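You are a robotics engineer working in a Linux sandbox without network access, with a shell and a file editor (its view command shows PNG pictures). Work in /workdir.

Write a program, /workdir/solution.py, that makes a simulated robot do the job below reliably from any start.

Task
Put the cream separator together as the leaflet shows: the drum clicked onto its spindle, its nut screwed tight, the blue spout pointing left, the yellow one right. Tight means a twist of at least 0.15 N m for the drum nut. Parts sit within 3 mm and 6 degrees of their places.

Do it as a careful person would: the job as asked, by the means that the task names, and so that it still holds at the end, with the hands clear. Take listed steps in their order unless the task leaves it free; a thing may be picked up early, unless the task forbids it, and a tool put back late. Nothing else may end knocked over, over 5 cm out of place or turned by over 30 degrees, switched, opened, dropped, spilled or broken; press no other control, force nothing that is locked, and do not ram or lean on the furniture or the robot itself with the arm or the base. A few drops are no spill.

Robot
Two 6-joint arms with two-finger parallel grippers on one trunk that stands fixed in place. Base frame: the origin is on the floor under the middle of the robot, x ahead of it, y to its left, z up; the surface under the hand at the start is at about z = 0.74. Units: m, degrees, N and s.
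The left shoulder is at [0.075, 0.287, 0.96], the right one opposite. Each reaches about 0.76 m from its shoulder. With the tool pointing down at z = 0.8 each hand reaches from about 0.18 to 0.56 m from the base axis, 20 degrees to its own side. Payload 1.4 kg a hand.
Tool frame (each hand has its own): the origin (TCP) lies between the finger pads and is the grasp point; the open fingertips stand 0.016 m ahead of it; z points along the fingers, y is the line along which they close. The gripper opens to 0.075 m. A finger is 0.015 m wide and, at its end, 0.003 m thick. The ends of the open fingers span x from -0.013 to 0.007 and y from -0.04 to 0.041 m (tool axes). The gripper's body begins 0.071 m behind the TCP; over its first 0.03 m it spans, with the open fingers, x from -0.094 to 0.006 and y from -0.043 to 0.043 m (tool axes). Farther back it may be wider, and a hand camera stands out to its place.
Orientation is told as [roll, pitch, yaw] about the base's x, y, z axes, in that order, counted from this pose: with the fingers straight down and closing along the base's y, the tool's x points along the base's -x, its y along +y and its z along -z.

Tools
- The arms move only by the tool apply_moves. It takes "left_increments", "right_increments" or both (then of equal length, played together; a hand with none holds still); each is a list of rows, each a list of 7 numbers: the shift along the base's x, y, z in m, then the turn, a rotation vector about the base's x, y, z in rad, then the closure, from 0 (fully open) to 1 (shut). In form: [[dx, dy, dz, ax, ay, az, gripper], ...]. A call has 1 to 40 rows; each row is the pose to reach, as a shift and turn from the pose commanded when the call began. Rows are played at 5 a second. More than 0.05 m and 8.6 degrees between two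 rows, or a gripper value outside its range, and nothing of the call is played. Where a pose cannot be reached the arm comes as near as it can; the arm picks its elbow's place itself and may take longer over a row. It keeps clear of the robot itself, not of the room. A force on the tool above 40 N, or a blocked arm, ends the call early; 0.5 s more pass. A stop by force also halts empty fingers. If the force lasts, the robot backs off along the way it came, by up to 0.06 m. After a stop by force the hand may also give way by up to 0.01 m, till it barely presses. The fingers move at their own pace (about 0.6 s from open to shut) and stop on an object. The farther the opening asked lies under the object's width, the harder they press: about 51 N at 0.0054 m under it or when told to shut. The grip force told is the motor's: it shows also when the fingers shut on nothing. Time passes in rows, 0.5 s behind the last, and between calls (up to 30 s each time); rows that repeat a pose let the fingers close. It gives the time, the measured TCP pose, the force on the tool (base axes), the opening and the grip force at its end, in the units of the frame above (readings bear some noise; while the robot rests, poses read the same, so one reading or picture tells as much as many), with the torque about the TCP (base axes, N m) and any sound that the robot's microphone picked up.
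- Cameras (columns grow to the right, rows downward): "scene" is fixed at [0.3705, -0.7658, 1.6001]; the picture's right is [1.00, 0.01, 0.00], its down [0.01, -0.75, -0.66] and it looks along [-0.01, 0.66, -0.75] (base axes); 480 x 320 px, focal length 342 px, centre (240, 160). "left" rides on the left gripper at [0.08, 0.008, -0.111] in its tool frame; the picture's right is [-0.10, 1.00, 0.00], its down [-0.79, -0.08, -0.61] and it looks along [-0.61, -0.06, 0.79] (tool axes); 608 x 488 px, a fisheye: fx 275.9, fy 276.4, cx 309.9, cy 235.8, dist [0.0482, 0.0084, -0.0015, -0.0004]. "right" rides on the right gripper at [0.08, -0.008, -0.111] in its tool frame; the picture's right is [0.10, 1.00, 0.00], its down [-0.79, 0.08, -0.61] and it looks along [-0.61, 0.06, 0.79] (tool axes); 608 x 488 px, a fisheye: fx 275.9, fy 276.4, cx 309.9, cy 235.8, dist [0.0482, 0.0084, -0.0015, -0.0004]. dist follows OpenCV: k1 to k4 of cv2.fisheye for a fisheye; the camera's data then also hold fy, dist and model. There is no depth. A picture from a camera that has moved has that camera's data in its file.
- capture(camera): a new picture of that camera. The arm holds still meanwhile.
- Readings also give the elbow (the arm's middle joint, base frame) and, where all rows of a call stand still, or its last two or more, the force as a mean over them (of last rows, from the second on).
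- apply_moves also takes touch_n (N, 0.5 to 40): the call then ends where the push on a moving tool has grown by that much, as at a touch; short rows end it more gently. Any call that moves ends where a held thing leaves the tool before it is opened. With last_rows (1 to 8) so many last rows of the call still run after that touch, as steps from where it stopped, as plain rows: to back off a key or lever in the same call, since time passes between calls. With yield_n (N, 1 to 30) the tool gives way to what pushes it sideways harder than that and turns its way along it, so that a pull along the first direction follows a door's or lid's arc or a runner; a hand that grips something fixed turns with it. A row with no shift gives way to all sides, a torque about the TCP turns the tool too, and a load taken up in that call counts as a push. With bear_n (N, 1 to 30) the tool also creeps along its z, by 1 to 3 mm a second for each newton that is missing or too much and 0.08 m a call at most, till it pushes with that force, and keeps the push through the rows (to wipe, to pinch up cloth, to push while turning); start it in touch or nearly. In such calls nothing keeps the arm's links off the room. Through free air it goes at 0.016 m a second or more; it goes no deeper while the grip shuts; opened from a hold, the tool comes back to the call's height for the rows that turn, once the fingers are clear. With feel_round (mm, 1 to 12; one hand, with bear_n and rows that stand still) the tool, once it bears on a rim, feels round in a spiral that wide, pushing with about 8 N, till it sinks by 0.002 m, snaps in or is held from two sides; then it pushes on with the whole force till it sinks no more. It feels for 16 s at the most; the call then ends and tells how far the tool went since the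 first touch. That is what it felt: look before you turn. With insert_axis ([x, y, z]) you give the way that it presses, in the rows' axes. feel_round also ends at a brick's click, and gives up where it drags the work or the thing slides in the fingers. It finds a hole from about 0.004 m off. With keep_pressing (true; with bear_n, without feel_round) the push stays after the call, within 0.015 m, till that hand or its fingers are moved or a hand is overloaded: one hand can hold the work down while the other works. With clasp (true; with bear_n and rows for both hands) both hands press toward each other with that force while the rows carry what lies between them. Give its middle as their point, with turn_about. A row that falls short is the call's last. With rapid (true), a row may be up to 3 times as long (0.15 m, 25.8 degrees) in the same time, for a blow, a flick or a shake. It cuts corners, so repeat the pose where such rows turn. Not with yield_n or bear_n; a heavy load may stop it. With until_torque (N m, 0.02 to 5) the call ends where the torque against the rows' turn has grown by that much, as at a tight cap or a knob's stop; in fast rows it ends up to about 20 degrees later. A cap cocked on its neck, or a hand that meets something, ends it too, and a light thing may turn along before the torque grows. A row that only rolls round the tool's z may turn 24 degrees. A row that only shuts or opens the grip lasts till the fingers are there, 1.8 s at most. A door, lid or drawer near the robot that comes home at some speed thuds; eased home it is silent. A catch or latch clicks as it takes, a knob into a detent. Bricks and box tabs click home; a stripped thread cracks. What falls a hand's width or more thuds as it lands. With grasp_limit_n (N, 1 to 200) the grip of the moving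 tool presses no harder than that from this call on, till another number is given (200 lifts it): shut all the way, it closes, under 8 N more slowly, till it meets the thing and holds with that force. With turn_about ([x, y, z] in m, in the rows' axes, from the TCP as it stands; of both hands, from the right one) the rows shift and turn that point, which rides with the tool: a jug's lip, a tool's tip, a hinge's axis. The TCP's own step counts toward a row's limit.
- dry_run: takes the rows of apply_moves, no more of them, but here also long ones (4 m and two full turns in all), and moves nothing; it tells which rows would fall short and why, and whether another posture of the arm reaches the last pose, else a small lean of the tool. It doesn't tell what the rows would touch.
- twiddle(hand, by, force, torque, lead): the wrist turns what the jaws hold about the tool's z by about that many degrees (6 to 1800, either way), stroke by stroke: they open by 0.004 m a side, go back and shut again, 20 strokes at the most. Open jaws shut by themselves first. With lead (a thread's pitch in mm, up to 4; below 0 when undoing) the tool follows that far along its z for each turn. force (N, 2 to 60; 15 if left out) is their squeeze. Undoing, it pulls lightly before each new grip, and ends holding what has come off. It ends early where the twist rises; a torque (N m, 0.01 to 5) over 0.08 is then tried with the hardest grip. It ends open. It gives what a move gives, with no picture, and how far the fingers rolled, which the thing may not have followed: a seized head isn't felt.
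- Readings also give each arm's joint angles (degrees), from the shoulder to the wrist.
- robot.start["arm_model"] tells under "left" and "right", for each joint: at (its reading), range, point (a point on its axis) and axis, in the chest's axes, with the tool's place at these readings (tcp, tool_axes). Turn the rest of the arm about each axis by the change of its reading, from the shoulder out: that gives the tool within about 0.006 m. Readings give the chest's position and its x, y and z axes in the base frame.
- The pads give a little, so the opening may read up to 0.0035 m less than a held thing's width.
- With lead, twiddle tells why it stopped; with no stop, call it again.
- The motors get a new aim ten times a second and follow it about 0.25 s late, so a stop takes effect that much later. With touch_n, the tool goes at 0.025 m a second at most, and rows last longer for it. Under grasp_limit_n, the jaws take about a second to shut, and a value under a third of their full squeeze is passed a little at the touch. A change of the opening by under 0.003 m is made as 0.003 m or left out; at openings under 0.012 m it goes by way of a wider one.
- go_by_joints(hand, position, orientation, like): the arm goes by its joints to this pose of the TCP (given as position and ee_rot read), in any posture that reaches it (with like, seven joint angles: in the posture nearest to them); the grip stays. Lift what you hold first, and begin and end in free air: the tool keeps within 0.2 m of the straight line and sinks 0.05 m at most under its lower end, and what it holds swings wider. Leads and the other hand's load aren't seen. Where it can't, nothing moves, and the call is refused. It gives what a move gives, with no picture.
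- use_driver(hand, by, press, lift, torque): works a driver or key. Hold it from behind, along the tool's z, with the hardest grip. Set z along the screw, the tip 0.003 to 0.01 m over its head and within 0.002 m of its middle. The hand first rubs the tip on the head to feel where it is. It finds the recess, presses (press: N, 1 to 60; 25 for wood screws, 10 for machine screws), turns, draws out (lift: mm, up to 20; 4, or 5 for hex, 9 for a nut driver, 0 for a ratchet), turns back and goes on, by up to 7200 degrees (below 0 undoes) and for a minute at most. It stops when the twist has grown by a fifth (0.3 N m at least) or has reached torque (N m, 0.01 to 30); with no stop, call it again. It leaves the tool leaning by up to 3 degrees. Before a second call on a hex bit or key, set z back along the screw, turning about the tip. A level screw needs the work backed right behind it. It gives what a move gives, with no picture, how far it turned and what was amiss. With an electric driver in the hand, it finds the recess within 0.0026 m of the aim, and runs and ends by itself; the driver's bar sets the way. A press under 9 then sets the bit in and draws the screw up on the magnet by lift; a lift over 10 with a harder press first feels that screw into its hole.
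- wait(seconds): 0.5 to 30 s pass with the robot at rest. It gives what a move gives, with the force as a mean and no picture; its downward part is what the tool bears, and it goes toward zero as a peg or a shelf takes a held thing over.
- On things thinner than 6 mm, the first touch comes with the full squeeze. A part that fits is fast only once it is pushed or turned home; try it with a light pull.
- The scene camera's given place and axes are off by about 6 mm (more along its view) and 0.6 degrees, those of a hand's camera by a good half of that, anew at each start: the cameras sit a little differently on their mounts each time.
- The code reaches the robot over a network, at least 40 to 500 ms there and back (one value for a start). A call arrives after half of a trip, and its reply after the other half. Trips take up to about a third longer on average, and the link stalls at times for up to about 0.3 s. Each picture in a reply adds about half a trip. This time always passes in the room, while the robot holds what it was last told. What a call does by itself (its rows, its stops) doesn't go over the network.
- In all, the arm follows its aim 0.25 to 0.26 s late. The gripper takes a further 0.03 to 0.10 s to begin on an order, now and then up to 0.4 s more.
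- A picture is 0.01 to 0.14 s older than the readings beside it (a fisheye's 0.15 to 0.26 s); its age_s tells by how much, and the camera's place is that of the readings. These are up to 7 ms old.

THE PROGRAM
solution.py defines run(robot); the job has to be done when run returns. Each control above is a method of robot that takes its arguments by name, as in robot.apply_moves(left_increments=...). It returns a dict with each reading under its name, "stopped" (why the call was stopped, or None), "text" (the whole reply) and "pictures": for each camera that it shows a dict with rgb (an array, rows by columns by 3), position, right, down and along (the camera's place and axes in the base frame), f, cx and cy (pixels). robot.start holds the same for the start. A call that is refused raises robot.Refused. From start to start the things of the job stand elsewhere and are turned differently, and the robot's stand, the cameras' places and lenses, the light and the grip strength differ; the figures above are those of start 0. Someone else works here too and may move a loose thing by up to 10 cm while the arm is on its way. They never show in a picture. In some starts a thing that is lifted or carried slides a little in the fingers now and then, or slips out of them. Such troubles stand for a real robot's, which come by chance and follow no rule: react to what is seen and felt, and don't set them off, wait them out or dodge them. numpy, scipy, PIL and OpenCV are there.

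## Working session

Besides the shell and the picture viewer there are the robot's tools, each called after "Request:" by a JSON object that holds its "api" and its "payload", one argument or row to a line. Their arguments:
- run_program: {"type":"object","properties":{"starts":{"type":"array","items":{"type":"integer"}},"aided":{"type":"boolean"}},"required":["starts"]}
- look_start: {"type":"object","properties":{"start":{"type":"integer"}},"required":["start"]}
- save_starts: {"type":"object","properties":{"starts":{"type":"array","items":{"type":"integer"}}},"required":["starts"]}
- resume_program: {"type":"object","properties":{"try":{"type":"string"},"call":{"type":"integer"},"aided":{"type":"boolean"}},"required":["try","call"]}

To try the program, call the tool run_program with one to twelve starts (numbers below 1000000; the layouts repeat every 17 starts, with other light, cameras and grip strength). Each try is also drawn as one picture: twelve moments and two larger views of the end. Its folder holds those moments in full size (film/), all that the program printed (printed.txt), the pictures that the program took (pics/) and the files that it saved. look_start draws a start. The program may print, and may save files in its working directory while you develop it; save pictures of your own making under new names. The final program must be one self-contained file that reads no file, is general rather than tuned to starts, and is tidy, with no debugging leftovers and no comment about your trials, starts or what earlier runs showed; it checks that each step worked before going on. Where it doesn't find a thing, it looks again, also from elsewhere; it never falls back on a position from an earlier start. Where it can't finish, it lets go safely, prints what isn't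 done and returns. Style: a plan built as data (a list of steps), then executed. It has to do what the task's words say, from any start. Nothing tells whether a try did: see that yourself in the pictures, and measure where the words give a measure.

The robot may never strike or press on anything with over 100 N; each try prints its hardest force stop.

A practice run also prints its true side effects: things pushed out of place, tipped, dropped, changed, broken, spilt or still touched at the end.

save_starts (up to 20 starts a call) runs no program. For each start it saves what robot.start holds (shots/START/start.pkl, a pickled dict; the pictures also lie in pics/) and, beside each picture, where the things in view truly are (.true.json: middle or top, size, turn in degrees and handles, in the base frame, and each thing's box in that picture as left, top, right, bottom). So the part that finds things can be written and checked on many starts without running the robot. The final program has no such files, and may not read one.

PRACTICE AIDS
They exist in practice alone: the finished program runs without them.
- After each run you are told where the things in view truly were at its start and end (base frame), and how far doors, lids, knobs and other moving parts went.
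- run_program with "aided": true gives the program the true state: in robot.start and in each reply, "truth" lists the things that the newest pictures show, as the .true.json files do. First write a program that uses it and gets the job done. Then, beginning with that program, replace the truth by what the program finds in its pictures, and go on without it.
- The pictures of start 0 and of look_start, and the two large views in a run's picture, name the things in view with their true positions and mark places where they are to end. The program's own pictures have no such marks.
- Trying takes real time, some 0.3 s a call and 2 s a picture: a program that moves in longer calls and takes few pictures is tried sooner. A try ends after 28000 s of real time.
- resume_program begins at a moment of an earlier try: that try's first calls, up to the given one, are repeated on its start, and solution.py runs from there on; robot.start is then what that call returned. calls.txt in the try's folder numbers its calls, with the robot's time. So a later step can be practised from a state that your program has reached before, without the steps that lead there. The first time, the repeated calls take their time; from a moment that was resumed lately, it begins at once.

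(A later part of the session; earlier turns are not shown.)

```bash
cd /workdir && cat src/c_picture.py src/d_belief.py
```

```text
# ---------------------------------------------------------------- pictures

DIRECTIONS = 8

# Hues as log(red / green) and log(blue / green) against the table's wood, and their widths.
HUES = {"green": (-0.85, 0.2, 0.25, 0.16), "blue": (-0.75, 0.72, 0.25, 0.2), "yellow": (-0.11, -0.75, 0.13, 0.32),
        "red": (0.75, 0.1, 0.3, 0.25), "orange": (0.24, -0.38, 0.13, 0.25), "brass": (-0.1, -0.6, 0.14, 0.28),
        "grey": (-0.31, 0.38, 0.11, 0.17), "black": (-0.13, 0.14, 0.2, 0.25)}
TABLE_TOP = np.stack(np.meshgrid(np.arange(0.3, 0.68, 0.012), np.arange(-0.55, 0.6, 0.012), [TABLE]), -1).reshape(-1, 3)


def smooth(image, sigma):
    return cv2.GaussianBlur(image, (0, 0), sigma)


class Picture:
    """A hand camera's picture, with the readings of both arms at its moment."""

    def __init__(self, data, hand, readings):
        self.hand, self.readings = hand, readings
        self.rgb = np.asarray(data["rgb"])[:400]
        self.focal = np.array([data["f"], data["fy"]])
        self.centre = np.array([data["cx"], data["cy"]]) - 0.5
        self.bend = np.r_[np.array(data["dist"])[::-1], 1]
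        self.tone = smooth(np.sqrt(self.rgb.astype(np.float32) + 8), 0.6)
        self.size = np.array(self.rgb.shape[1::-1])
        self.pose = self.clear = None
        self.maps = {}

    def aim(self, pose, mount):
        """Takes the camera's pose, and masks the lens's rim and the gripper."""
        self.pose = pose
        clear = np.zeros(self.rgb.shape[:2], np.uint8)
        cv2.circle(clear, tuple(self.centre.astype(int).tolist()), 312, 1, -1)
        clear[:4] = clear[:, :4] = clear[:, -4:] = clear[-35:] = 0
        width = self.readings[self.hand].width
        for block in [PALM] + [f for wedge in FINGER_WEDGES for f in both_fingers(wedge, width)]:
            pixels = self.lens(carry(inverse(mount), solid(block, (4, 4, 4))))
            hull = cv2.convexHull(np.rint(pixels).astype(np.int32))
            cv2.fillConvexPoly(clear, hull, 0)
            cv2.polylines(clear, [hull], True, 0, 6)
        self.clear = clear > 0

    def lens(self, points):
        off_axis = np.maximum(np.hypot(points[..., 0], points[..., 1]), 1e-9)
        angle = np.minimum(np.arctan2(off_axis, points[..., 2]), 1.6)
        scale = angle * np.polyval(self.bend, angle * angle) / off_axis
        return points[..., :2] * scale[..., None] * self.focal + self.centre

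    @property
    def eye(self):
        return self.pose[:3, 3]

    def project(self, points):
        return self.lens((points - self.eye) @ self.pose[:3, :3])

    def cells(self, pixels):
        cells = np.clip(pixels + 0.5, 0, self.size - 1).astype(np.int32)
        return cells[..., 1], cells[..., 0]

    def shows(self, points):
        return self.clear[self.cells(self.project(points))]

    def linear(self, points, tangents, centre):
        """Pixels of edge points, the edges' normals, and how the pixels follow a twist about centre."""
        pixels = self.project(points)
        slope = (self.project(points[:, None] + 1e-5 * np.eye(3)) - pixels[:, None]).transpose(0, 2, 1) / 1e-5
        along = unit(np.einsum("nij,nj->ni", slope, tangents))
        follow = np.concatenate([slope, np.cross((points - centre)[:, None], slope)], axis=2)
        return pixels, along[:, ::-1] * [1, -1], follow

    def edge_map(self, blur):
        """Edge strength from 0 to 1 for each direction of the normal, spread over blur pixels."""
        if blur not in self.maps:
            gx, gy = (cv2.Sobel(self.tone, -1, *d, ksize=3) / 8 for d in ((1, 0), (0, 1)))
            xx, xy, yy = ((a * b).sum(2) for a, b in ((gx, gx), (gx, gy), (gy, gy)))
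            size = np.sqrt(xx + yy) + 1e-6
            ridge = np.clip(size / smooth(size, 1.5) - 0.7, 0, 0.5) * 2
            strength = ridge * size**2 / (size**2 + 0.3**2)
            layers = []
            for angle in np.arange(DIRECTIONS) * np.pi / DIRECTIONS:
                c, s = float(np.cos(angle)), float(np.sin(angle))
                layer = strength * ((c * c * xx + 2 * c * s * xy + s * s * yy) / size**2) ** 6
                layers.append(np.minimum(smooth(layer, blur) * max(1, blur), 1) * 255)
            self.maps[blur] = np.array(layers, np.uint8)
        return self.maps[blur]

    def wood(self):
        """The table's colour, where enough of it shows."""
        colours = self.rgb[self.cells(self.project(TABLE_TOP[self.shows(TABLE_TOP)]))].astype(float) + 6
        brown = (colours[:, 0] > 1.1 * colours[:, 1]) & (colours[:, 1] > colours[:, 2])
        return np.median(colours[brown], 0) if brown.sum() > 150 else None

    def hue_score(self, pixels, hue, wood):
        """From 0 to 1, how much the pixels have this hue; "pale" is all that isn't "brown" as wood is."""
        if hue not in self.maps:
            shade = np.log((smooth(self.rgb.astype(np.float32), 0.8) + 6) / wood.astype(np.float32))
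            tint = shade[..., ::2] - shade[..., 1:2]
            if hue in ("pale", "brown"):
                score = (tint @ [-1, 0.5] > 0.28) == (hue == "pale")
            else:
                score = np.exp(-0.5 * np.sum(((tint - HUES[hue][:2]) / HUES[hue][2:]) ** 2, axis=2))
            if hue == "black":
                score *= np.clip(-3 * shade[..., 1] - 0.9, 0, 1)
            self.maps[hue] = (255 * score).astype(np.uint8)
        return self.maps[hue][self.cells(pixels)] * np.float32(1 / 255)

    def edge_score(self, pixels, normals, blur):
        layer = np.rint(np.arctan2(normals[..., 1], normals[..., 0]) * DIRECTIONS / np.pi).astype(int) % DIRECTIONS
        return self.edge_map(blur)[(layer, *self.cells(pixels))] * np.float32(1 / 255)

    def match(self, pixels, normals, within):
        """How far along each normal the nearest clear edge lies, and how far to trust it."""
        steps = np.arange(-2 * within - 3, 2 * within + 4) * 0.5
        lines = (pixels[:, None] + steps[:, None] * normals[:, None]).astype(np.float32)
        along = (normals[:, None, ::-1] * [1, -1]).astype(np.float32)
        tone = sum(cv2.remap(self.tone, lines + k * along, None, cv2.INTER_LINEAR) for k in (-1, 0, 1)) / 3
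        rise, steps = norm(tone[:, 2:] - tone[:, :-2]), steps[2:-2]
        before, here, after = rise[:, :-2], rise[:, 1:-1], rise[:, 2:]
        merit = ((here >= before) & (here > after) & (np.abs(steps) <= within)) * np.sqrt(np.maximum(here - 0.12, 0))
        merit = merit * np.exp(-0.5 * (steps / (0.6 * within)) ** 2)
        best = np.arange(len(pixels)), merit.argmax(1)
        a, b, c = before[best], here[best], after[best]
        offset = steps[best[1]] + 0.25 * (c - a) / np.maximum(2 * b - a - c, 1e-6)
        found = merit[best] > 0
        return offset * found, found * b * b / (b * b + 0.3**2)


def root(covariance):
    values, vectors = np.linalg.eigh(covariance)
    return vectors * np.sqrt(np.maximum(values, 0))


def search_outline(picture, points, tangents, centre, covariance):
    """The twist that lays an outline best onto the picture's edges, within its uncertainty."""
    few = slice(None, None, max(1, len(points) // 90))
    pixels, normals, follow = picture.linear(points[few], tangents[few], centre)
    scale = root(covariance)
    follow = follow @ scale
    spreads, axes = np.linalg.eigh(np.einsum("nij,nik->jk", follow, follow) / len(pixels))
    spreads = np.sqrt(np.maximum(spreads, 1e-12))
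    if spreads[-1] < 0.9:
        return np.zeros(6)
    tries = 1.3 * RANDOM.normal(size=(int(np.clip(150 * spreads[-1] * spreads[-2] ** 0.5, 400, 6000)), 6))
    tries[0] = 0
    for blur, jitter in [(4, 3), (4, 2), (2, 2), (2, 1.2), (1, 1), (1, 0.6), (1, 0.4)]:
        if blur > 1 and blur > spreads[-1] / 1.5:
            continue
        places = pixels + (tries @ follow.reshape(-1, 6).T).reshape(len(tries), -1, 2)
        merit = picture.edge_score(places, normals, blur).mean(1) - 0.003 * np.sum(tries**2, axis=1)
        best = tries[np.argsort(-merit)[:8 * blur + 4]]
        step = RANDOM.normal(size=(len(best) * 30, 6)) * np.minimum(jitter / spreads, 0.4)
        tries = np.vstack([best, np.repeat(best, 30, 0) + step @ axes.T])
    return scale @ best[0]


@dataclass
class Sighting:
    """What one picture tells of a thing's pose: information about a twist from the expected one."""

    information: np.ndarray
    pull: np.ndarray
    quality: float
    surprise: float
    count: int


def fit_outline(picture, outline, centre, covariance):
    """Fits an outline, a function of the twist from its expected pose; None if too little shows."""
    points, tangents = outline(np.zeros(6))
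    if len(points) < 14:
        return None
    twist = search_outline(picture, points, tangents, centre, covariance)
    for within in (3, 2, 1.5, 1.5):
        points, tangents = outline(twist)
        if len(points) < 14:
            return None
        pixels, normals, follow = picture.linear(points, tangents, centre + twist[:3])
        offset, trust = picture.match(pixels, normals, within)
        slope = np.einsum("ni,nij->nj", normals, follow)
        weight = trust / (1 + (offset / (0.3 * within)) ** 2) / 0.5**2
        information = slope.T @ (slope * weight[:, None])
        pull = slope.T @ (weight * offset) + information @ twist
        twist = covariance @ np.linalg.solve(np.eye(6) + information @ covariance, pull)
    distance = norm(centre - picture.eye)
    sight = unit(centre - picture.eye)
    wobble = np.diag([(0.0006 * distance) ** 2] * 3 + [(0.25 * DEG) ** 2] * 3)
    wobble[:3, :3] += (0.003 * distance) ** 2 * np.outer(sight, sight)
    soften = np.linalg.inv(np.eye(6) + information @ wobble)
    information, pull = soften @ information, soften @ pull
    weighed = np.linalg.solve(np.eye(6) + information @ covariance, pull)
    quality = np.mean(trust * np.exp(-0.5 * (offset / 0.6) ** 2))
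    return Sighting(information, pull, quality, np.sqrt(abs(weighed @ covariance @ weighed)), len(points))


# ---------------------------------------------------------------- what is known


@dataclass
class Reading:
    """An arm's joints as read, how far they trail their command, and the gripper's opening."""

    joints: np.ndarray
    trail: np.ndarray
    width: float


class Thing:
    """A part of the separator. Its pose is in the base frame, or in the tool frame of its holder."""

    def __init__(self, kind, slot):
        self.kind, self.slot = kind, slot
        self.shapes = SHAPES[kind]
        self.body, self.hue = self.shapes[0], HUE_OF.get(kind, "grey")
        self.middle = self.body.height / 2 * Z
        self.pose = self.holder = None
        self.fitted = self.missed = self.faint = False

    def bodies(self, pose):
        return [(shape, pose @ shape.place) for shape in self.shapes]


# An arm's errors: joint offsets, sag under weight, backlash, the place of its foot, the camera's
# mount, and a slack that changes as the arm moves.
OFFSET, SAG, LASH, FOOT, SEAT, SLACK = (slice(6 * i, 6 * i + 6) for i in range(6))
ARM_GUESS = np.r_[np.zeros(6), np.array([0, 0.04, 0, 0.28, 0.28, 0]) * DEG,
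                  [-0.35, -0.04, -0.03, -0.05, -0.22, -0.2], np.zeros(18)]
ARM_SPREAD = np.r_[[1.8 * DEG] * 6, np.array([0, 0.04, 0.06, 0.2, 0.2, 0.1]) * DEG, [0.15, 0.05, 0.05, 0.08, 0.12, 0.12],
                   [2.5 * MM] * 3, [0.5 * DEG] * 3, [3 * MM] * 3, [0.3 * DEG] * 3, [0.45 * MM] * 3, [0.1 * DEG] * 3]
LEAST_QUALITY = 0.42


def spread(across, up, tilt, yaw):
    """A pose's standard deviations, from millimetres and degrees."""
    return np.array([across * MM, across * MM, up * MM, tilt * DEG, tilt * DEG, yaw * DEG])


class Belief:
    """One Kalman filter over the errors of both arms and the poses of all things."""

    def __init__(self, kinds):
        self.arm_slot = {hand: 36 * i + np.arange(36) for i, hand in enumerate(SIDE)}
        self.things = [Thing(kind, 72 + 6 * i + np.arange(6)) for i, kind in enumerate(kinds)]
        self.errors = {hand: ARM_GUESS.copy() for hand in SIDE}
        self.covariance = np.diag(np.r_[ARM_SPREAD, ARM_SPREAD, np.zeros(6 * len(kinds))] ** 2)
        self.readings = {}
        self.woods = {hand: [] for hand in SIDE}

    def all(self, kind):
        return [thing for thing in self.things if thing.kind == kind]

    def one(self, kind):
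        return self.all(kind)[0]

    def known(self):
        return [thing for thing in self.things if thing.pose is not None]

    def held(self, hand):
        return next((thing for thing in self.things if thing.holder == hand), None)

    def follow(self, readings):
        """Takes new readings; the farther an arm has moved, the less is known of its slack."""
        for hand, reading in readings.items():
            moved = norm(reading.joints - self.readings.get(hand, reading).joints)
            keep = np.exp(-moved / (20 * DEG) - 0.25 * min(1, moved / DEG) - 0.02)
            slot = self.arm_slot[hand][SLACK]
            self.errors[hand][SLACK] *= keep
            self.covariance[slot] *= keep
            self.covariance[:, slot] *= keep
            self.covariance[slot, slot] += (1 - keep**2) * ARM_SPREAD[SLACK] ** 2
        self.readings = readings

    def true_tool(self, hand, joints, trail=np.zeros(6)):
        """Where the tool truly is at these readings, and how that depends on the arm's errors."""
        errors = self.errors[hand]
        tool, points, axes = linkage(hand, joints)
        torques = weight_torques(tool, points, axes)
        hinges = np.vstack([np.cross(points, axes).T, axes.T])
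        slopes = np.hstack([hinges, hinges * torques, hinges * trail, twists(shoulder(hand)),
                            np.zeros((6, 6)), twists(tool[:3, 3])])
        tool = tool_at(hand, joints + errors[OFFSET] + errors[SAG] * torques + errors[LASH] * trail)
        tool = nudged(tool, errors[FOOT], shoulder(hand))
        return nudged(tool, errors[SLACK], tool[:3, 3]), slopes

    def tool(self, hand):
        return self.true_tool(hand, self.readings[hand].joints, self.readings[hand].trail)[0]

    def joints_to(self, hand, tool, trail=np.zeros(6)):
        """The readings at which the tool truly has this pose."""
        wanted = tool
        for _ in range(4):
            wanted = wanted @ inverse(self.true_tool(hand, joints_for(hand, wanted), trail)[0]) @ tool
        return joints_for(hand, wanted)

    def joint_errors(self, hand):
        """About how far the true joint angles lie from their readings."""
        usual = np.array([10, 25, 75, 65, 90, 0]) * DEG
        return joints_for(hand, self.true_tool(hand, usual)[0]) - usual

    def mount(self, hand):
        return nudged(MOUNT[hand], self.errors[hand][SEAT], MOUNT[hand][:3, 3])

    def where(self, thing):
        return self.tool(thing.holder) @ thing.pose if thing.holder else thing.pose

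    def suppose(self, thing, pose, deviations, holder=None):
        """Forgets what was known of a thing and starts from this pose, given in the base frame."""
        parent = self.tool(holder) if holder else np.eye(4)
        thing.pose, thing.holder = inverse(parent) @ pose, holder
        axes = np.kron(np.eye(2), parent[:3, :3])
        self.covariance[thing.slot] = self.covariance[:, thing.slot] = 0
        self.covariance[np.ix_(thing.slot, thing.slot)] = axes.T @ np.diag(deviations**2) @ axes

    def loosen(self, thing, deviations):
        """Allows that the thing may have moved by about this much."""
        axes = np.kron(np.eye(2), self.tool(thing.holder)[:3, :3] if thing.holder else np.eye(3))
        self.covariance[np.ix_(thing.slot, thing.slot)] += axes.T @ np.diag(deviations**2) @ axes

    def slide(self, thing, size):
        """Allows that a held thing may have slid between the pads, by about so many millimetres."""
        self.covariance[thing.slot, thing.slot] += (size * np.array([MM, 0.1 * MM, MM, 0.3 * DEG, 2 * DEG, 0.3 * DEG])) ** 2

    def tool_slopes(self, hand):
        slopes = np.zeros((6, len(self.covariance)))
        slopes[:, self.arm_slot[hand]] = self.true_tool(hand, self.readings[hand].joints, self.readings[hand].trail)[1]
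        return slopes

    def camera_slopes(self, hand):
        slopes, tool = self.tool_slopes(hand), self.tool(hand)
        slopes[:, self.arm_slot[hand][SEAT]] = twists((tool @ self.mount(hand))[:3, 3], tool[:3, :3])
        return slopes

    def thing_slopes(self, thing):
        slopes = self.tool_slopes(thing.holder) if thing.holder else np.zeros((6, len(self.covariance)))
        axes = self.tool(thing.holder)[:3, :3] if thing.holder else np.eye(3)
        slopes[:, thing.slot] = twists(carry(self.where(thing), thing.middle), axes)
        return slopes

    def absorb(self, slopes, sighting):
        shared = self.covariance @ slopes.T
        gain = shared @ np.linalg.inv(np.eye(6) + sighting.information @ slopes @ shared)
        change = gain @ sighting.pull
        self.covariance -= gain @ sighting.information @ shared.T
        self.covariance = (self.covariance + self.covariance.T) / 2
        for hand in SIDE:
            self.errors[hand] += change[self.arm_slot[hand]]
        for thing in self.known():
            thing.pose = nudged(thing.pose, change[thing.slot], carry(thing.pose, thing.middle))

    def measure(self, picture, outline, centre, slopes, least):
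        """Fits an outline and gives the quality; learns from it if that is at least the least."""
        slopes = np.linalg.solve(twists(centre), slopes - self.camera_slopes(picture.hand))
        sighting = fit_outline(picture, outline, centre, slopes @ self.covariance @ slopes.T)
        if sighting is None:
            return None
        if sighting.surprise > 4.5:
            return 0.0
        if sighting.quality >= least:
            self.absorb(slopes, sighting)
            picture.pose = self.tool(picture.hand) @ self.mount(picture.hand)
        return sighting.quality

    def attend(self, picture):
        self.follow(picture.readings)
        picture.aim(self.tool(picture.hand) @ self.mount(picture.hand), self.mount(picture.hand))
        if len(self.woods[picture.hand]) < 9 and (wood := picture.wood()) is not None:
            self.woods[picture.hand].append(wood)

    def hue_score(self, picture, pixels, hue):
        return picture.hue_score(pixels, hue, np.median(self.woods[picture.hand], 0))

    def see_fingers(self, picture):
        tool = self.tool(picture.hand)
        points, tangents = finger_edges(picture.readings[picture.hand].width)

        def outline(twist):
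            pose = nudged(tool, twist, tool[:3, 3])
            return carry(pose, points), tangents @ pose[:3, :3].T

        self.measure(picture, outline, tool[:3, 3], self.tool_slopes(picture.hand), 0.6)
        picture.aim(picture.pose, self.mount(picture.hand))

    def bodies(self, but):
        return [body for thing in self.known() if thing is not but for body in thing.bodies(self.where(thing))]

    def visible_edges(self, picture, thing, pose):
        """A thing's edges at this pose, without those that anything hides."""
        step = 3.5 * norm(carry(pose, thing.middle) - picture.eye) / picture.focal[0]
        own, rest, all_points, all_tangents = thing.bodies(pose), self.bodies(but=thing), [], []
        for shape, place in own:
            points, tangents = shape.edges(carry(inverse(place), picture.eye), step)
            points, tangents = carry(place, points), tangents @ place[:3, :3].T
            seen = picture.shows(points)
            rays = unit(points - picture.eye)
            for body, stand in own + rest:
                middle = carry(stand, body.height / 2 * Z) - picture.eye
                near = seen & (middle @ middle - (rays @ middle) ** 2 < body.reach**2)
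                if stand is not place and near.any():
                    back = inverse(stand)
                    seen[near] = ~body.hides(carry(back, points[near]), carry(back, picture.eye))
            all_points.append(points[seen])
            all_tangents.append(tangents[seen])
        return np.vstack(all_points), np.vstack(all_tangents)

    def see(self, picture, thing, least=LEAST_QUALITY):
        """The quality of a thing's fit in a picture, from 0 to 1; None if it is out of view."""
        pose = self.where(thing)
        centre = carry(pose, thing.middle)
        if angle_between(centre - picture.eye, picture.pose[:3, 2]) > 70 * DEG:
            return None
        last = {}

        def outline(twist):
            if not last or norm((twist - last["twist"]) * [1, 1, 1, 0.05, 0.05, 0.05]) > 1.2 * MM:
                last.update(twist=twist, edges=self.visible_edges(picture, thing, nudged(pose, twist, centre)))
            change = nudged(pose, twist, centre) @ inverse(nudged(pose, last["twist"], centre))
            return carry(change, last["edges"][0]), last["edges"][1] @ change[:3, :3].T

        return self.measure(picture, outline, centre, self.thing_slopes(thing), least)
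```

```bash
cd /workdir && cat src/e_room.py src/f_finding.py src/g_rig.py
```

```text
# ---------------------------------------------------------------- the room

BOARD = TABLE + 12 * MM
PEG_SEAT = TABLE + 22 * MM
CELL = 8 * MM
GRID = np.stack(np.meshgrid(np.arange(0.12, 0.9, CELL), np.arange(-0.68, 0.8, CELL), indexing="ij"), -1)
PEG, COLLAR, HOLDER, COLUMN, TRUNK = rod(7, 31), rod(16, 12), rod(12, 30), rod(65, 270), rod(50, 600)
ON_PEGS = ("cone disc", "top disc")


def level(height):
    """The grid's points at one height."""
    return np.dstack([GRID, np.full(GRID.shape[:2], height)]).reshape(-1, 3)


def grid_cells(points):
    cells = np.clip((points[..., :2] - GRID[0, 0]) / CELL + 0.5, 0, np.array(GRID.shape[:2]) - 1).astype(int)
    return cells[..., 0], cells[..., 1]


def distance_map(taken):
    return CELL * (cv2.distanceTransform((~taken).astype(np.uint8), cv2.DIST_L2, 5) - 0.5)


def block_gap(beside, above):
    return np.where((beside > 0) & (above > 0), np.hypot(beside, above), np.maximum(beside, above))


def in_sight(belief, picture, points, ignore=None):
    """Which points neither the gripper nor a known thing hides."""
    seen = picture.shows(points)
    rays, ranges = unit(points - picture.eye), norm(points - picture.eye)
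    for thing in belief.known():
        pose = belief.where(thing)
        middle = carry(pose, thing.middle) - picture.eye
        near = seen & (middle @ middle - (rays @ middle) ** 2 < thing.body.reach**2)
        near &= ranges > norm(middle) - thing.body.reach
        if thing is not ignore and near.any():
            seen[near] = ~thing.body.hides(carry(inverse(pose), points[near]), carry(inverse(pose), picture.eye))
    return seen


def in_plain_view(belief, picture, thing):
    """Whether so much of a thing should show, from so near, that it can't be overlooked."""
    pose = belief.where(thing)
    points = carry(pose, thing.body.skin(thing.body.reach / 3))
    return norm(pose[:3, 3] - picture.eye) < 0.45 and in_sight(belief, picture, points, thing).mean() > 0.6


def hue_votes(belief, pictures, points, hue, ignore=None):
    """For each point, how well the pictures that show it agree on this hue."""
    total, count = np.zeros(len(points)), np.full(len(points), 0.5)
    for picture in pictures:
        seen = in_sight(belief, picture, points, ignore)
        total += seen * belief.hue_score(picture, picture.project(points), hue)
        count += seen
    return total / count


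class Room:
    """All that is in the arms' way besides the parts: table, peg board, leaflet and the robot's stand."""

    def __init__(self):
        self.to_edge = self.to_tall = np.ones(GRID.shape[:2])
        self.board = None
        self.fixtures = [(COLUMN, frame([*shoulder(hand)[:2], TABLE])) for hand in SIDE] + [(TRUNK, frame([-0.04, 0, TABLE]))]

    def map_table(self, belief, pictures):
        """The table is the hull of its wood; wide pale patches at its back are things that stand there."""
        def patches(hue, size):
            cells = hue_votes(belief, pictures, level(TABLE), hue).reshape(GRID.shape[:2]) > 0.45
            brush = cv2.getStructuringElement(cv2.MORPH_ELLIPSE, (size, size))
            wide = cv2.morphologyEx(cells.astype(np.uint8), cv2.MORPH_OPEN, brush)
            return cells & (cv2.dilate(wide, np.ones((5, 5))) > 0)

        outlines, _ = cv2.findContours(patches("brown", 3).astype(np.uint8), cv2.RETR_EXTERNAL, cv2.CHAIN_APPROX_SIMPLE)
        table = cv2.fillConvexPoly(np.zeros(GRID.shape[:2], np.uint8), cv2.convexHull(max(outlines, key=cv2.contourArea)), 1)
        self.to_edge = distance_map(table == 0)
        self.to_tall = distance_map(patches("pale", 11) & (GRID[..., 0] > 0.52))

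    def map_board(self, belief):
        """The board lies under the things that stand on its pegs and in its holder."""
        standing = [thing for thing in belief.known() if thing.kind in ON_PEGS + ("tank stopper",)
                    and thing.pose[2, 2] > 0.95 and thing.pose[2, 3] > BOARD - 4 * MM]
        if len(standing) < 4:
            raise Trouble("the peg board was not found")
        middle, size, yaw = cv2.minAreaRect(np.array([thing.pose[:2, 3] for thing in standing], np.float32))
        self.board = frame([*middle, BOARD], turn(yaw * DEG * Z)), np.array(size) / 2 + 44 * MM
        for thing in standing:
            shapes = (PEG, COLLAR) if thing.kind in ON_PEGS else (HOLDER,)
            self.fixtures += [(shape, frame([*thing.pose[:2, 3], BOARD])) for shape in shapes]

    def beside_board(self, points):
        pose, half = self.board
        return (np.abs((points - pose[:3, 3]) @ pose[:3, :2]) - half).max(-1)

    def gap(self, points, bodies):
        """How far each point is from the room and these bodies. What is tall leans back as a leaflet does."""
        height = points[:, 2] - TABLE
        gap = np.minimum(height, block_gap(points[:, 0] - 0.135, height - 0.13))
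        gap = np.minimum(gap, block_gap(self.to_tall[grid_cells(points - 0.22 * height[:, None] * X)], height - 0.36))
        if self.board:
            gap = np.minimum(gap, block_gap(self.beside_board(points), points[:, 2] - BOARD))
        across = np.ascontiguousarray(points[:, 1])
        for shape, pose in self.fixtures + bodies:
            middle = carry(pose, shape.height / 2 * Z)
            near = np.flatnonzero(np.abs(across - middle[1]) < shape.reach + AROUND)
            near = near[norm(points[near] - middle) < shape.reach + AROUND]
            gap[near] = np.minimum(gap[near], shape.gap(carry(inverse(pose), points[near])))
        return gap


# ---------------------------------------------------------------- finding things


def likeness(belief, pictures, thing, middles, axes, blur):
    """How much each place and axis looks like the thing, over all pictures that show it."""
    total, weights = np.zeros(len(middles)), np.full(len(middles), 0.6)
    for picture in pictures:
        some = np.flatnonzero(in_sight(belief, picture, middles, thing))
        if not len(some):
            continue
        toward, axis = picture.eye - middles[some], axes[some]
        view = np.rint(np.arccos(np.clip(np.sum(unit(toward) * axis, axis=1), -1, 1)) / (10 * DEG)).astype(int)
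        across = unit(np.cross(axis, toward))
        basis = (np.stack([np.cross(across, axis), across, axis], 1) @ picture.pose[:3, :3]).astype(np.float32)
        origin = ((-toward - thing.middle[2] * axis) @ picture.pose[:3, :3]).astype(np.float32)[:, None]
        points, tangents, inner = (part[view] @ basis for part in thing.body.templates())
        pixels = picture.lens(points + origin)
        along = picture.lens(points + origin + np.float32(MM) * tangents) - pixels
        clear = picture.clear[picture.cells(pixels)]
        edges = np.sum(picture.edge_score(pixels, along[..., ::-1] * [1, -1], blur) * clear, axis=1)
        hue = belief.hue_score(picture, picture.lens(inner + origin), thing.hue).mean(1)
        weight = clear.mean(1) ** 2 * np.minimum(1, (0.35 / norm(toward)) ** 2)
        total[some] += weight * edges / np.maximum(clear.sum(1), 1) * (0.25 + 0.75 * hue)
        weights[some] += weight
    return total / weights


def vacant(belief, thing, middles):
    """Which places no other known thing takes up."""
    free = np.ones(len(middles), bool)
    for other in belief.known():
        if other is not thing and not other.holder:
            room = 0.8 * (min(thing.body.radius, thing.middle[2] + 10 * MM) + min(other.body.radius, other.body.reach))
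            free &= norm((middles - carry(other.pose, other.middle))[:, :2]) > room
    return free


def leaders(middles, merit, apart, count):
    """The best places that lie some way apart."""
    chosen = []
    for i in np.argsort(-merit)[:3000]:
        if len(chosen) < count and (not chosen or norm(middles[chosen] - middles[i]).min() > apart):
            chosen.append(i)
    return chosen


def candidates(belief, pictures, thing, rests, allowed, count):
    """Poses at which the thing may be, best first, with their likeness. Rests are (tilt, origin's z)."""
    middles, axes = [], []
    for tilt, height in rests:
        places, votes = level(height + np.cos(tilt) * thing.middle[2]), np.zeros(allowed.shape)
        votes[allowed] = hue_votes(belief, pictures, places[allowed.ravel()], thing.hue, thing)
        likely = smooth(votes, np.clip(thing.body.radius / 0.016, 0.5, 2)) > 0.1
        places = places[likely.ravel() & allowed.ravel() & vacant(belief, thing, places)]
        for yaw in np.arange(0, 360, 24 if np.sin(tilt) > 0.1 else 360) * DEG:
            middles.append(places)
            axes.append(np.tile(turn(yaw * Z) @ turn(tilt * Y) @ Z, (len(places), 1)))
    middles, axes = np.vstack(middles), np.vstack(axes)
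    if not len(middles):
        return []
    merit = np.concatenate([likeness(belief, pictures, thing, middles[i:i + 5000], axes[i:i + 5000], 4)
                            for i in range(0, len(middles), 5000)])
    best = leaders(middles + 0.03 * axes, merit, 0.02, 2 * count + 6)
    middles, axes = middles[best], axes[best]
    for blur, shift, lean in [(2, 4, 8), (2, 3, 8), (2, 2, 6), (1, 1.5, 4), (1, 1, 3), (1, 0.6, 2)]:
        jitter = RANDOM.normal(size=(2, len(middles), 50, 3)) * (np.arange(50) > 0)[:, None]
        lean *= DEG * np.where(np.abs(axes[:, 2]) > 0.7, 0.008 / thing.body.reach, 1)[:, None, None]
        middles = (middles[:, None] + jitter[0] * shift * MM * [1, 1, 0.4]).reshape(-1, 3)
        axes = unit(axes[:, None] + jitter[1] * lean * [1, 1, 0.3]).reshape(-1, 3)
        merit = likeness(belief, pictures, thing, middles, axes, blur)
        best = merit.reshape(-1, 50).argmax(1) + np.arange(0, len(merit), 50)
        middles, axes, merit = middles[best], axes[best], merit[best]
    return [(frame(middles[i] - thing.middle[2] * axes[i], turn_onto(Z, axes[i])), merit[i])
            for i in leaders(middles, merit * vacant(belief, thing, middles), 0.02, count)]


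def find_yaw(belief, pictures, thing):
    """The thing's pose turned to where its nozzle shows or, for the base, its lugs and their screws."""
    def votes(marks, hue):
        points = carry(thing.pose, (about(2, yaws) @ marks.T).transpose(0, 2, 1)).reshape(-1, 3)
        return hue_votes(belief, pictures, points, hue).reshape(len(yaws), -1).mean(1)

    yaws = np.arange(-180, 180) * DEG
    if thing.kind == "base":
        lugs = np.array([[x, side * r, 5] for side in (1, -1) for r in (78, 92) for x in (-9, 9)]) * MM
        screws = np.array([[0, side * 84, 7] for side in (1, -1)]) * MM
        merit = (votes(lugs, "green") + votes(screws, "grey")) * (np.abs(yaws) < 60 * DEG)
    else:
        merit = votes(carry(NOZZLE.place, np.linspace(0.2, 0.95, 8)[:, None] * NOZZLE.height * Z), thing.hue)
    merit = sum(np.roll(merit, k) * (5 - abs(k)) for k in range(-4, 5))
    return thing.pose @ frame(rotation=turn(yaws[merit.argmax()] * Z))


def sweep(belief, pictures, things, least=LEAST_QUALITY):
    """Fits the things in every picture; gives the qualities by picture and thing."""
    qualities = []
    for picture in pictures:
        belief.attend(picture)
        qualities.append([belief.see(picture, thing, least) for thing in things])
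    return np.array(qualities, float)


def find_base(belief, pictures):
    """The belief that fits the green base best, of several tries with the pictures in different orders."""
    for picture in pictures:
        belief.attend(picture)
        belief.see_fingers(picture)
    places = level(TABLE + 0.06)
    votes = hue_votes(belief, pictures, places, "green") * (np.abs(places[:, 1]) < 0.4)
    place = places[smooth(votes.reshape(GRID.shape[:2]), 4).argmax()]
    base = belief.one("base")
    base.shapes = [base.body]
    belief.suppose(base, frame([*place[:2], TABLE]), spread(20, 0.1, 0.05, 0.01))
    outside = carry(base.pose, base.body.skin(15 * MM))
    hidden = np.array([1 - picture.shows(outside).mean() + norm(picture.eye - place) for picture in pictures])
    tries = []
    for _ in range(4):
        attempt = deepcopy(belief, {id(shape): shape for shapes in SHAPES.values() for shape in shapes})
        order = [pictures[i] for i in np.argsort(hidden + RANDOM.normal(0, 0.08, len(hidden)))]
        fit = np.nansum(sweep(attempt, order, [attempt.one("base")], 0.5) ** 2)
        strain = sum(np.sum(((errors - ARM_GUESS) / (ARM_SPREAD + 1e-9)) ** 2) for errors in attempt.errors.values())
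        tries.append((fit - 0.02 * strain, attempt))
    merit, belief = max(tries, key=lambda pair: pair[0])
    if merit < 0.12 * len(pictures):
        raise Trouble("the green base was not found")
    base = belief.one("base")
    for picture in pictures:
        belief.attend(picture)
    belief.suppose(base, find_yaw(belief, pictures, base), spread(1, 0.1, 0.05, 2))
    base.shapes = SHAPES["base"]
    return belief


def adopt(belief, pictures, thing, pose, stands_at=None):
    """Takes a candidate pose as the thing's; one that is nearly upright is set square on what it stands on."""
    deviations = spread(3, 2, 4, 4)
    if stands_at is not None and pose[2, 2] > 0.98:
        pose, deviations = frame([*carry(pose, thing.middle)[:2], stands_at]), spread(3, 0.3, 0.2, 3)
    belief.suppose(thing, pose, deviations)
    if thing.kind in SPOUTS:
        belief.suppose(thing, find_yaw(belief, pictures, thing), deviations)


def locate(belief, pictures, thing, rests, allowed):
    """Looks for a thing on the allowed cells; True if its outline fits the pictures there."""
    thing.pose = thing.holder = None
    for pose, _ in candidates(belief, pictures, thing, rests, allowed, 3):
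        floors = [height for tilt, height in rests if tilt == 0 and abs(height - pose[2, 3]) < 4 * MM]
        adopt(belief, pictures, thing, pose, floors[0] if floors and thing.kind != "drum nut" else None)
        if np.sum(sweep(belief, pictures, [thing], np.inf) > LEAST_QUALITY) >= 2:
            return True
    thing.pose = None
    return False


def locate_over(belief, pictures, thing, seat, rise):
    """Looks for a thing at its seat, or hanging on the stack up to rise above it."""
    merits = {}
    for lift in np.arange(0, rise, 3 * MM):
        adopt(belief, pictures, thing, shifted(seat, lift * Z))
        belief.suppose(thing, thing.pose, spread(0.7, 0.7, 1, 3) if lift == 0 else spread(2, 1, 5, 3))
        qualities = sweep(belief, pictures, [thing], np.inf)
        if np.sum(qualities > LEAST_QUALITY) >= 2:
            merits[lift] = np.nansum(qualities)
    thing.pose = None
    if merits:
        lift = max(merits, key=merits.get)
        adopt(belief, pictures, thing, shifted(seat, lift * Z))
    return bool(merits)


# ---------------------------------------------------------------- moving and looking

FRICTION = np.array([0.28, 0.2, 0.25, 0.42, 0.6, 0.6]) * DEG
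SCATTER = np.array([0.1, 0.2, 0.3, 0.25, 0.15, 0.15]) * DEG
STIFFNESS = np.array([80, 80, 80, 10, 10, 10])
FINE_JOINTS = [1, 3, 4]
BRISK, CALM, SLOW = 35 * MM, 12 * MM, 4 * MM


def strides(tools):
    """How far the tool goes between poses, with a radian of turn counted as 0.3 m."""
    cosines = (np.sum(tools[..., 1:, :3, :3] * tools[..., :-1, :3, :3], axis=(-1, -2)) - 1) / 2
    return np.maximum(norm(np.diff(tools[..., :3, 3], axis=-2)), 0.3 * np.arccos(np.clip(cosines, -1, 1)))


def subdivided(hand, postures, most):
    """The postures, with as many between them as keep every stride under most."""
    postures = np.array(postures)
    while (counts := np.ceil(strides(tool_at(hand, postures)) / most + 1e-9).astype(int)).max() > 1:
        postures = np.vstack([postures[0]] + [np.linspace(a, b, n + 1)[1:] for a, b, n in zip(postures, postures[1:], counts)])
    return postures


def paced(hand, postures, pace):
    """One posture for each row along a path, easing in and out."""
    postures = subdivided(hand, postures, 10 * MM)
    along = np.r_[0, np.cumsum(strides(tool_at(hand, postures)) + 1e-9)]
    marks = [along[-1]]
    while marks[-1] > 0:
        marks.append(marks[-1] - min(pace, 0.8 * MM + 0.6 * (along[-1] - marks[-1]), 5 * MM + 0.4 * marks[-1]))
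    return np.stack([np.interp(marks[::-1], along, column) for column in postures.T], 1)


class Servo:
    """Learns how far each joint trails its command: by a drift, by the load, and by friction when it moves."""

    def __init__(self, hand):
        self.hand, self.mass = hand, 0.0
        self.drift, self.scale = np.zeros(6), np.ones(6)
        self.covariance = np.tile(np.diag([0.2 * DEG, 0.2]) ** 2, (6, 1, 1))

    def loads(self, joints):
        """The held weight's torques, and the friction as an angle; it grows with what a joint bears."""
        tool, points, axes = linkage(self.hand, joints)
        held = np.cross(axes, tool[:3, 3] - points)[:, 2] * 9.81 * self.mass
        return held, FRICTION + 0.17 * np.abs(held - weight_torques(tool, points, axes)) / STIFFNESS

    def friction(self, joints):
        return self.scale * self.loads(joints)[1]

    def trail(self, joints, directions=0):
        held, friction = self.loads(joints)
        return self.drift + held / STIFFNESS + directions * self.scale * friction

    def doubt(self, angle):
        self.covariance[:, 0, 0] += angle**2

    def learn(self, joints, directions, trail):
        surprise = np.clip(trail - self.trail(joints, directions), -3 * SCATTER, 3 * SCATTER)
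        for j in np.flatnonzero(directions):
            terms = np.array([1, directions[j] * self.loads(joints)[1][j]])
            shared = self.covariance[j] @ terms
            gain = shared / (terms @ shared + SCATTER[j] ** 2)
            self.drift[j] += gain[0] * surprise[j]
            self.scale[j] = np.clip(self.scale[j] + gain[1] * surprise[j], 0.3, 2.5)
            self.covariance[j] += np.diag([0.03 * DEG, 0.02]) ** 2 - np.outer(gain, shared)


class Rig:
    """The robot: moves that make up for the joints' friction, and pictures that go into the belief."""

    sounds = ""

    def __init__(self, robot, kinds):
        self.robot, self.belief = robot, Belief(kinds)
        self.servos = {hand: Servo(hand) for hand in SIDE}
        self.closure = {hand: 0.0 for hand in SIDE}
        self.commands = {hand: self.read_joints(robot.start, hand) for hand in SIDE}
        self.take(robot.start)

    @staticmethod
    def read_joints(reply, hand):
        rotation = Rotation.from_euler("xyz", reply[hand + "_ee_rot"], degrees=True).as_matrix()
        return joints_for(hand, frame(reply[hand + "_position"], rotation @ DOWN))

    def take(self, reply):
        self.reply = reply
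        self.sounds += "".join(line for line in reply["text"].splitlines() if line.startswith("heard"))
        joints = {hand: self.read_joints(reply, hand) for hand in SIDE}
        self.belief.follow({hand: Reading(joints[hand], self.commands[hand] - joints[hand], reply[hand + "_width"])
                            for hand in SIDE})

    def joints(self, hand):
        return self.belief.readings[hand].joints

    def width(self, hand):
        return self.belief.readings[hand].width

    def anchor(self, hand):
        """Gives the arm a command that is known exactly, where it stands."""
        tool = tool_at(hand, self.joints(hand))
        angles = Rotation.from_matrix(tool[:3, :3] @ DOWN).as_euler("xyz", degrees=True)
        reply = self.robot.go_by_joints(hand=hand, position=tool[:3, 3].tolist(), orientation=angles.tolist())
        self.commands[hand] = self.joints(hand)
        self.take(reply)

    def rows(self, hand, commands):
        """Joint commands as rows, with turns that run on past half a circle."""
        start, rows = tool_at(hand, self.commands[hand]), [np.zeros(7)]
        for tool in tool_at(hand, commands):
            row = np.r_[difference(tool, start), self.closure[hand]]
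            if norm(row[3:6] - rows[-1][3:6]) > np.pi:
                row[3:6] -= 2 * np.pi * unit(row[3:6])
            rows.append(row)
        return np.array(rows[1:])

    def play(self, hand, commands, **options):
        """Sends joint commands, in as few calls as their number and their turns allow."""
        commands = subdivided(hand, np.vstack([self.commands[hand], commands]), 42 * MM)[1:]
        while len(commands):
            rows = self.rows(hand, commands[:40])
            count = 1 + np.cumprod(norm(np.diff(rows[:, 3:6], axis=0)) < 8.5 * DEG).sum()
            reply = self.robot.apply_moves(**{hand + "_increments": rows[:count].tolist()}, **options)
            self.commands[hand], commands = commands[count - 1], commands[count:]
            self.take(reply)
            if reply["stopped"] or "out of reach" in reply["text"]:
                self.anchor(hand)
                raise Trouble(f"the {hand} arm was stopped: {reply['stopped'] or 'out of reach'}")

    def move(self, hand, postures, pace, free=True):
        """Takes the joints' readings through these postures, then eases the command so that they rest."""
        servo = self.servos[hand]
        path = paced(hand, np.vstack([self.joints(hand), postures]), pace)
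        steps = np.diff(path, axis=0)
        directions = np.sign(steps) * (np.abs(steps).sum(0) > 0.05 * DEG)
        commands = np.array([joints + servo.trail(joints, way) for joints, way in zip(path[1:], directions)])
        start = self.joints(hand)
        self.play(hand, np.vstack([commands, commands[-1], path[-1] + servo.trail(path[-1])]))
        servo.doubt(0.008 * min(norm(path[-1] - start), 0.6))
        if free:
            steady = np.cumprod(directions[::-1] == directions[-1], axis=0)[::-1]
            beyond = (self.joints(hand) - path[-1]) * directions[-1]
            telling = (beyond < -2 * SCATTER) | (np.abs(np.sum(steps * steady, axis=0)) > 2 * SCATTER)
            servo.learn(path[-1], directions[-1] * telling, commands[-1] - self.joints(hand))

    def postures_to(self, hand, tool):
        """The postures along a straight line from where the tool is."""
        start = self.belief.tool(hand)
        count = int(strides(np.array([start, tool]))[0] / (15 * MM)) + 1
        postures = np.array([self.belief.joints_to(hand, blend(start, tool, (i + 1) / count)) for i in range(count)])
        if joint_room(postures).min() < 0:
            raise Trouble(f"the {hand} arm can't reach")
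        return postures

    def glide(self, hand, tool, pace=CALM, free=True):
        self.move(hand, self.postures_to(hand, tool), pace, free)

    def nudge(self, hand, point, shift, free=True):
        """Shifts a point that rides with the tool by shoulder and wrist alone: few joints, little error."""
        change = np.zeros(6)
        change[FINE_JOINTS] = np.linalg.solve(point_slopes(hand, self.joints(hand), point)[:, FINE_JOINTS], shift)
        if np.abs(change).max() > 4 * DEG or joint_room(self.joints(hand) + change) < 0:
            self.glide(hand, shifted(self.belief.tool(hand), shift), SLOW, free)
        else:
            self.move(hand, [self.joints(hand) + change], SLOW, free)

    def sinking(self, hand, point, depth):
        """The shoulder's turn that lowers a point riding with the tool, and the point's shift with it."""
        slope = point_slopes(hand, self.joints(hand), point)[:, 1]
        return np.eye(6)[1] * depth / -slope[2], slope * depth / -slope[2]

    def swing(self, hand, point, shift):
        """The wrist's turn that shifts a point riding with the tool sideways."""
        slopes = point_slopes(hand, self.joints(hand), point)
        return np.r_[0, 0, 0, np.linalg.solve(slopes[:2, 3:5], shift[:2]), 0]

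    def rub(self, hand, point, shift, reach, depth=5 * MM):
        """Bears lightly on a rim, and sweeps a point to and fro round a place so that it drops into a hole there."""
        joints = self.joints(hand)
        slopes, friction = point_slopes(hand, joints, point), self.servos[hand].friction(joints)
        levers, force = norm(slopes[:2].T), depth * STIFFNESS[1] / slopes[2, 1] ** 2
        middle = joints + self.servos[hand].trail(joints) + self.swing(hand, point, shift) - force * slopes[2] / STIFFNESS
        slow = np.interp(np.arange(37), [0, 3, 14, 34, 36], [0, 0, 1, -1, -1])
        commands = np.tile(middle, (37, 1))
        commands[:, 1] += friction[1]
        commands[:, 3] += slow * reach / levers[3] + np.sign(np.diff(slow, prepend=0)) * friction[3]
        commands[:, 4] += np.resize([0, 1, 0, -1], 37) * (reach / levers[4] + friction[4] + 0.5 * force * levers[4] / STIFFNESS[4])
        self.play(hand, np.vstack([commands, middle]))

    def press(self, hand, point, force):
        """Pushes at a point that rides with the tool, by winding up the soft joints, and eases off again."""
        joints = self.joints(hand)
        rest = joints + self.servos[hand].trail(joints)
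        wind = point_slopes(hand, joints, point).T @ force / STIFFNESS
        rows = int(norm(force) / 3) + 1
        self.play(hand, rest + np.minimum(np.arange(1, rows + 3) / rows, 1)[:, None] * wind)
        self.play(hand, np.linspace(self.commands[hand], rest, rows // 2 + 2)[1:])

    def wind(self, hand, tools):
        """Takes a tool that grips something through these poses; gives the twist about z that holds it back."""
        path = np.array([self.belief.joints_to(hand, tool) for tool in tools])
        commands = [joints + self.servos[hand].trail(joints, way) for joints, way in zip(path[1:], np.sign(np.diff(path, axis=0)))]
        self.play(hand, np.array(commands + commands[-1:]))
        upright = linkage(hand, path[-1])[2][:, 2]
        return upright @ (self.joints(hand) - path[-1]) / np.sum(upright**2 / STIFFNESS)

    def reaches(self, hand, postures):
        """Whether the robot itself finds this path in reach and clear of its own body."""
        postures = subdivided(hand, np.vstack([self.joints(hand), postures]), 60 * MM)[1:]
        some = np.unique(np.linspace(0, len(postures) - 1, 40).astype(int))
        return "fall short" not in self.robot.dry_run(**{hand + "_increments": self.rows(hand, postures[some]).tolist()})["text"]

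    def set_opening(self, hand, opening, force=200):
        self.closure[hand] = float(np.clip(1 - opening / OPEN, 0, 1))
        self.play(hand, np.tile(self.commands[hand], (3, 1)), grasp_limit_n=force)

    def picture(self, hand):
        return Picture(self.robot.capture(camera=hand)["pictures"][hand], hand, self.belief.readings)
```

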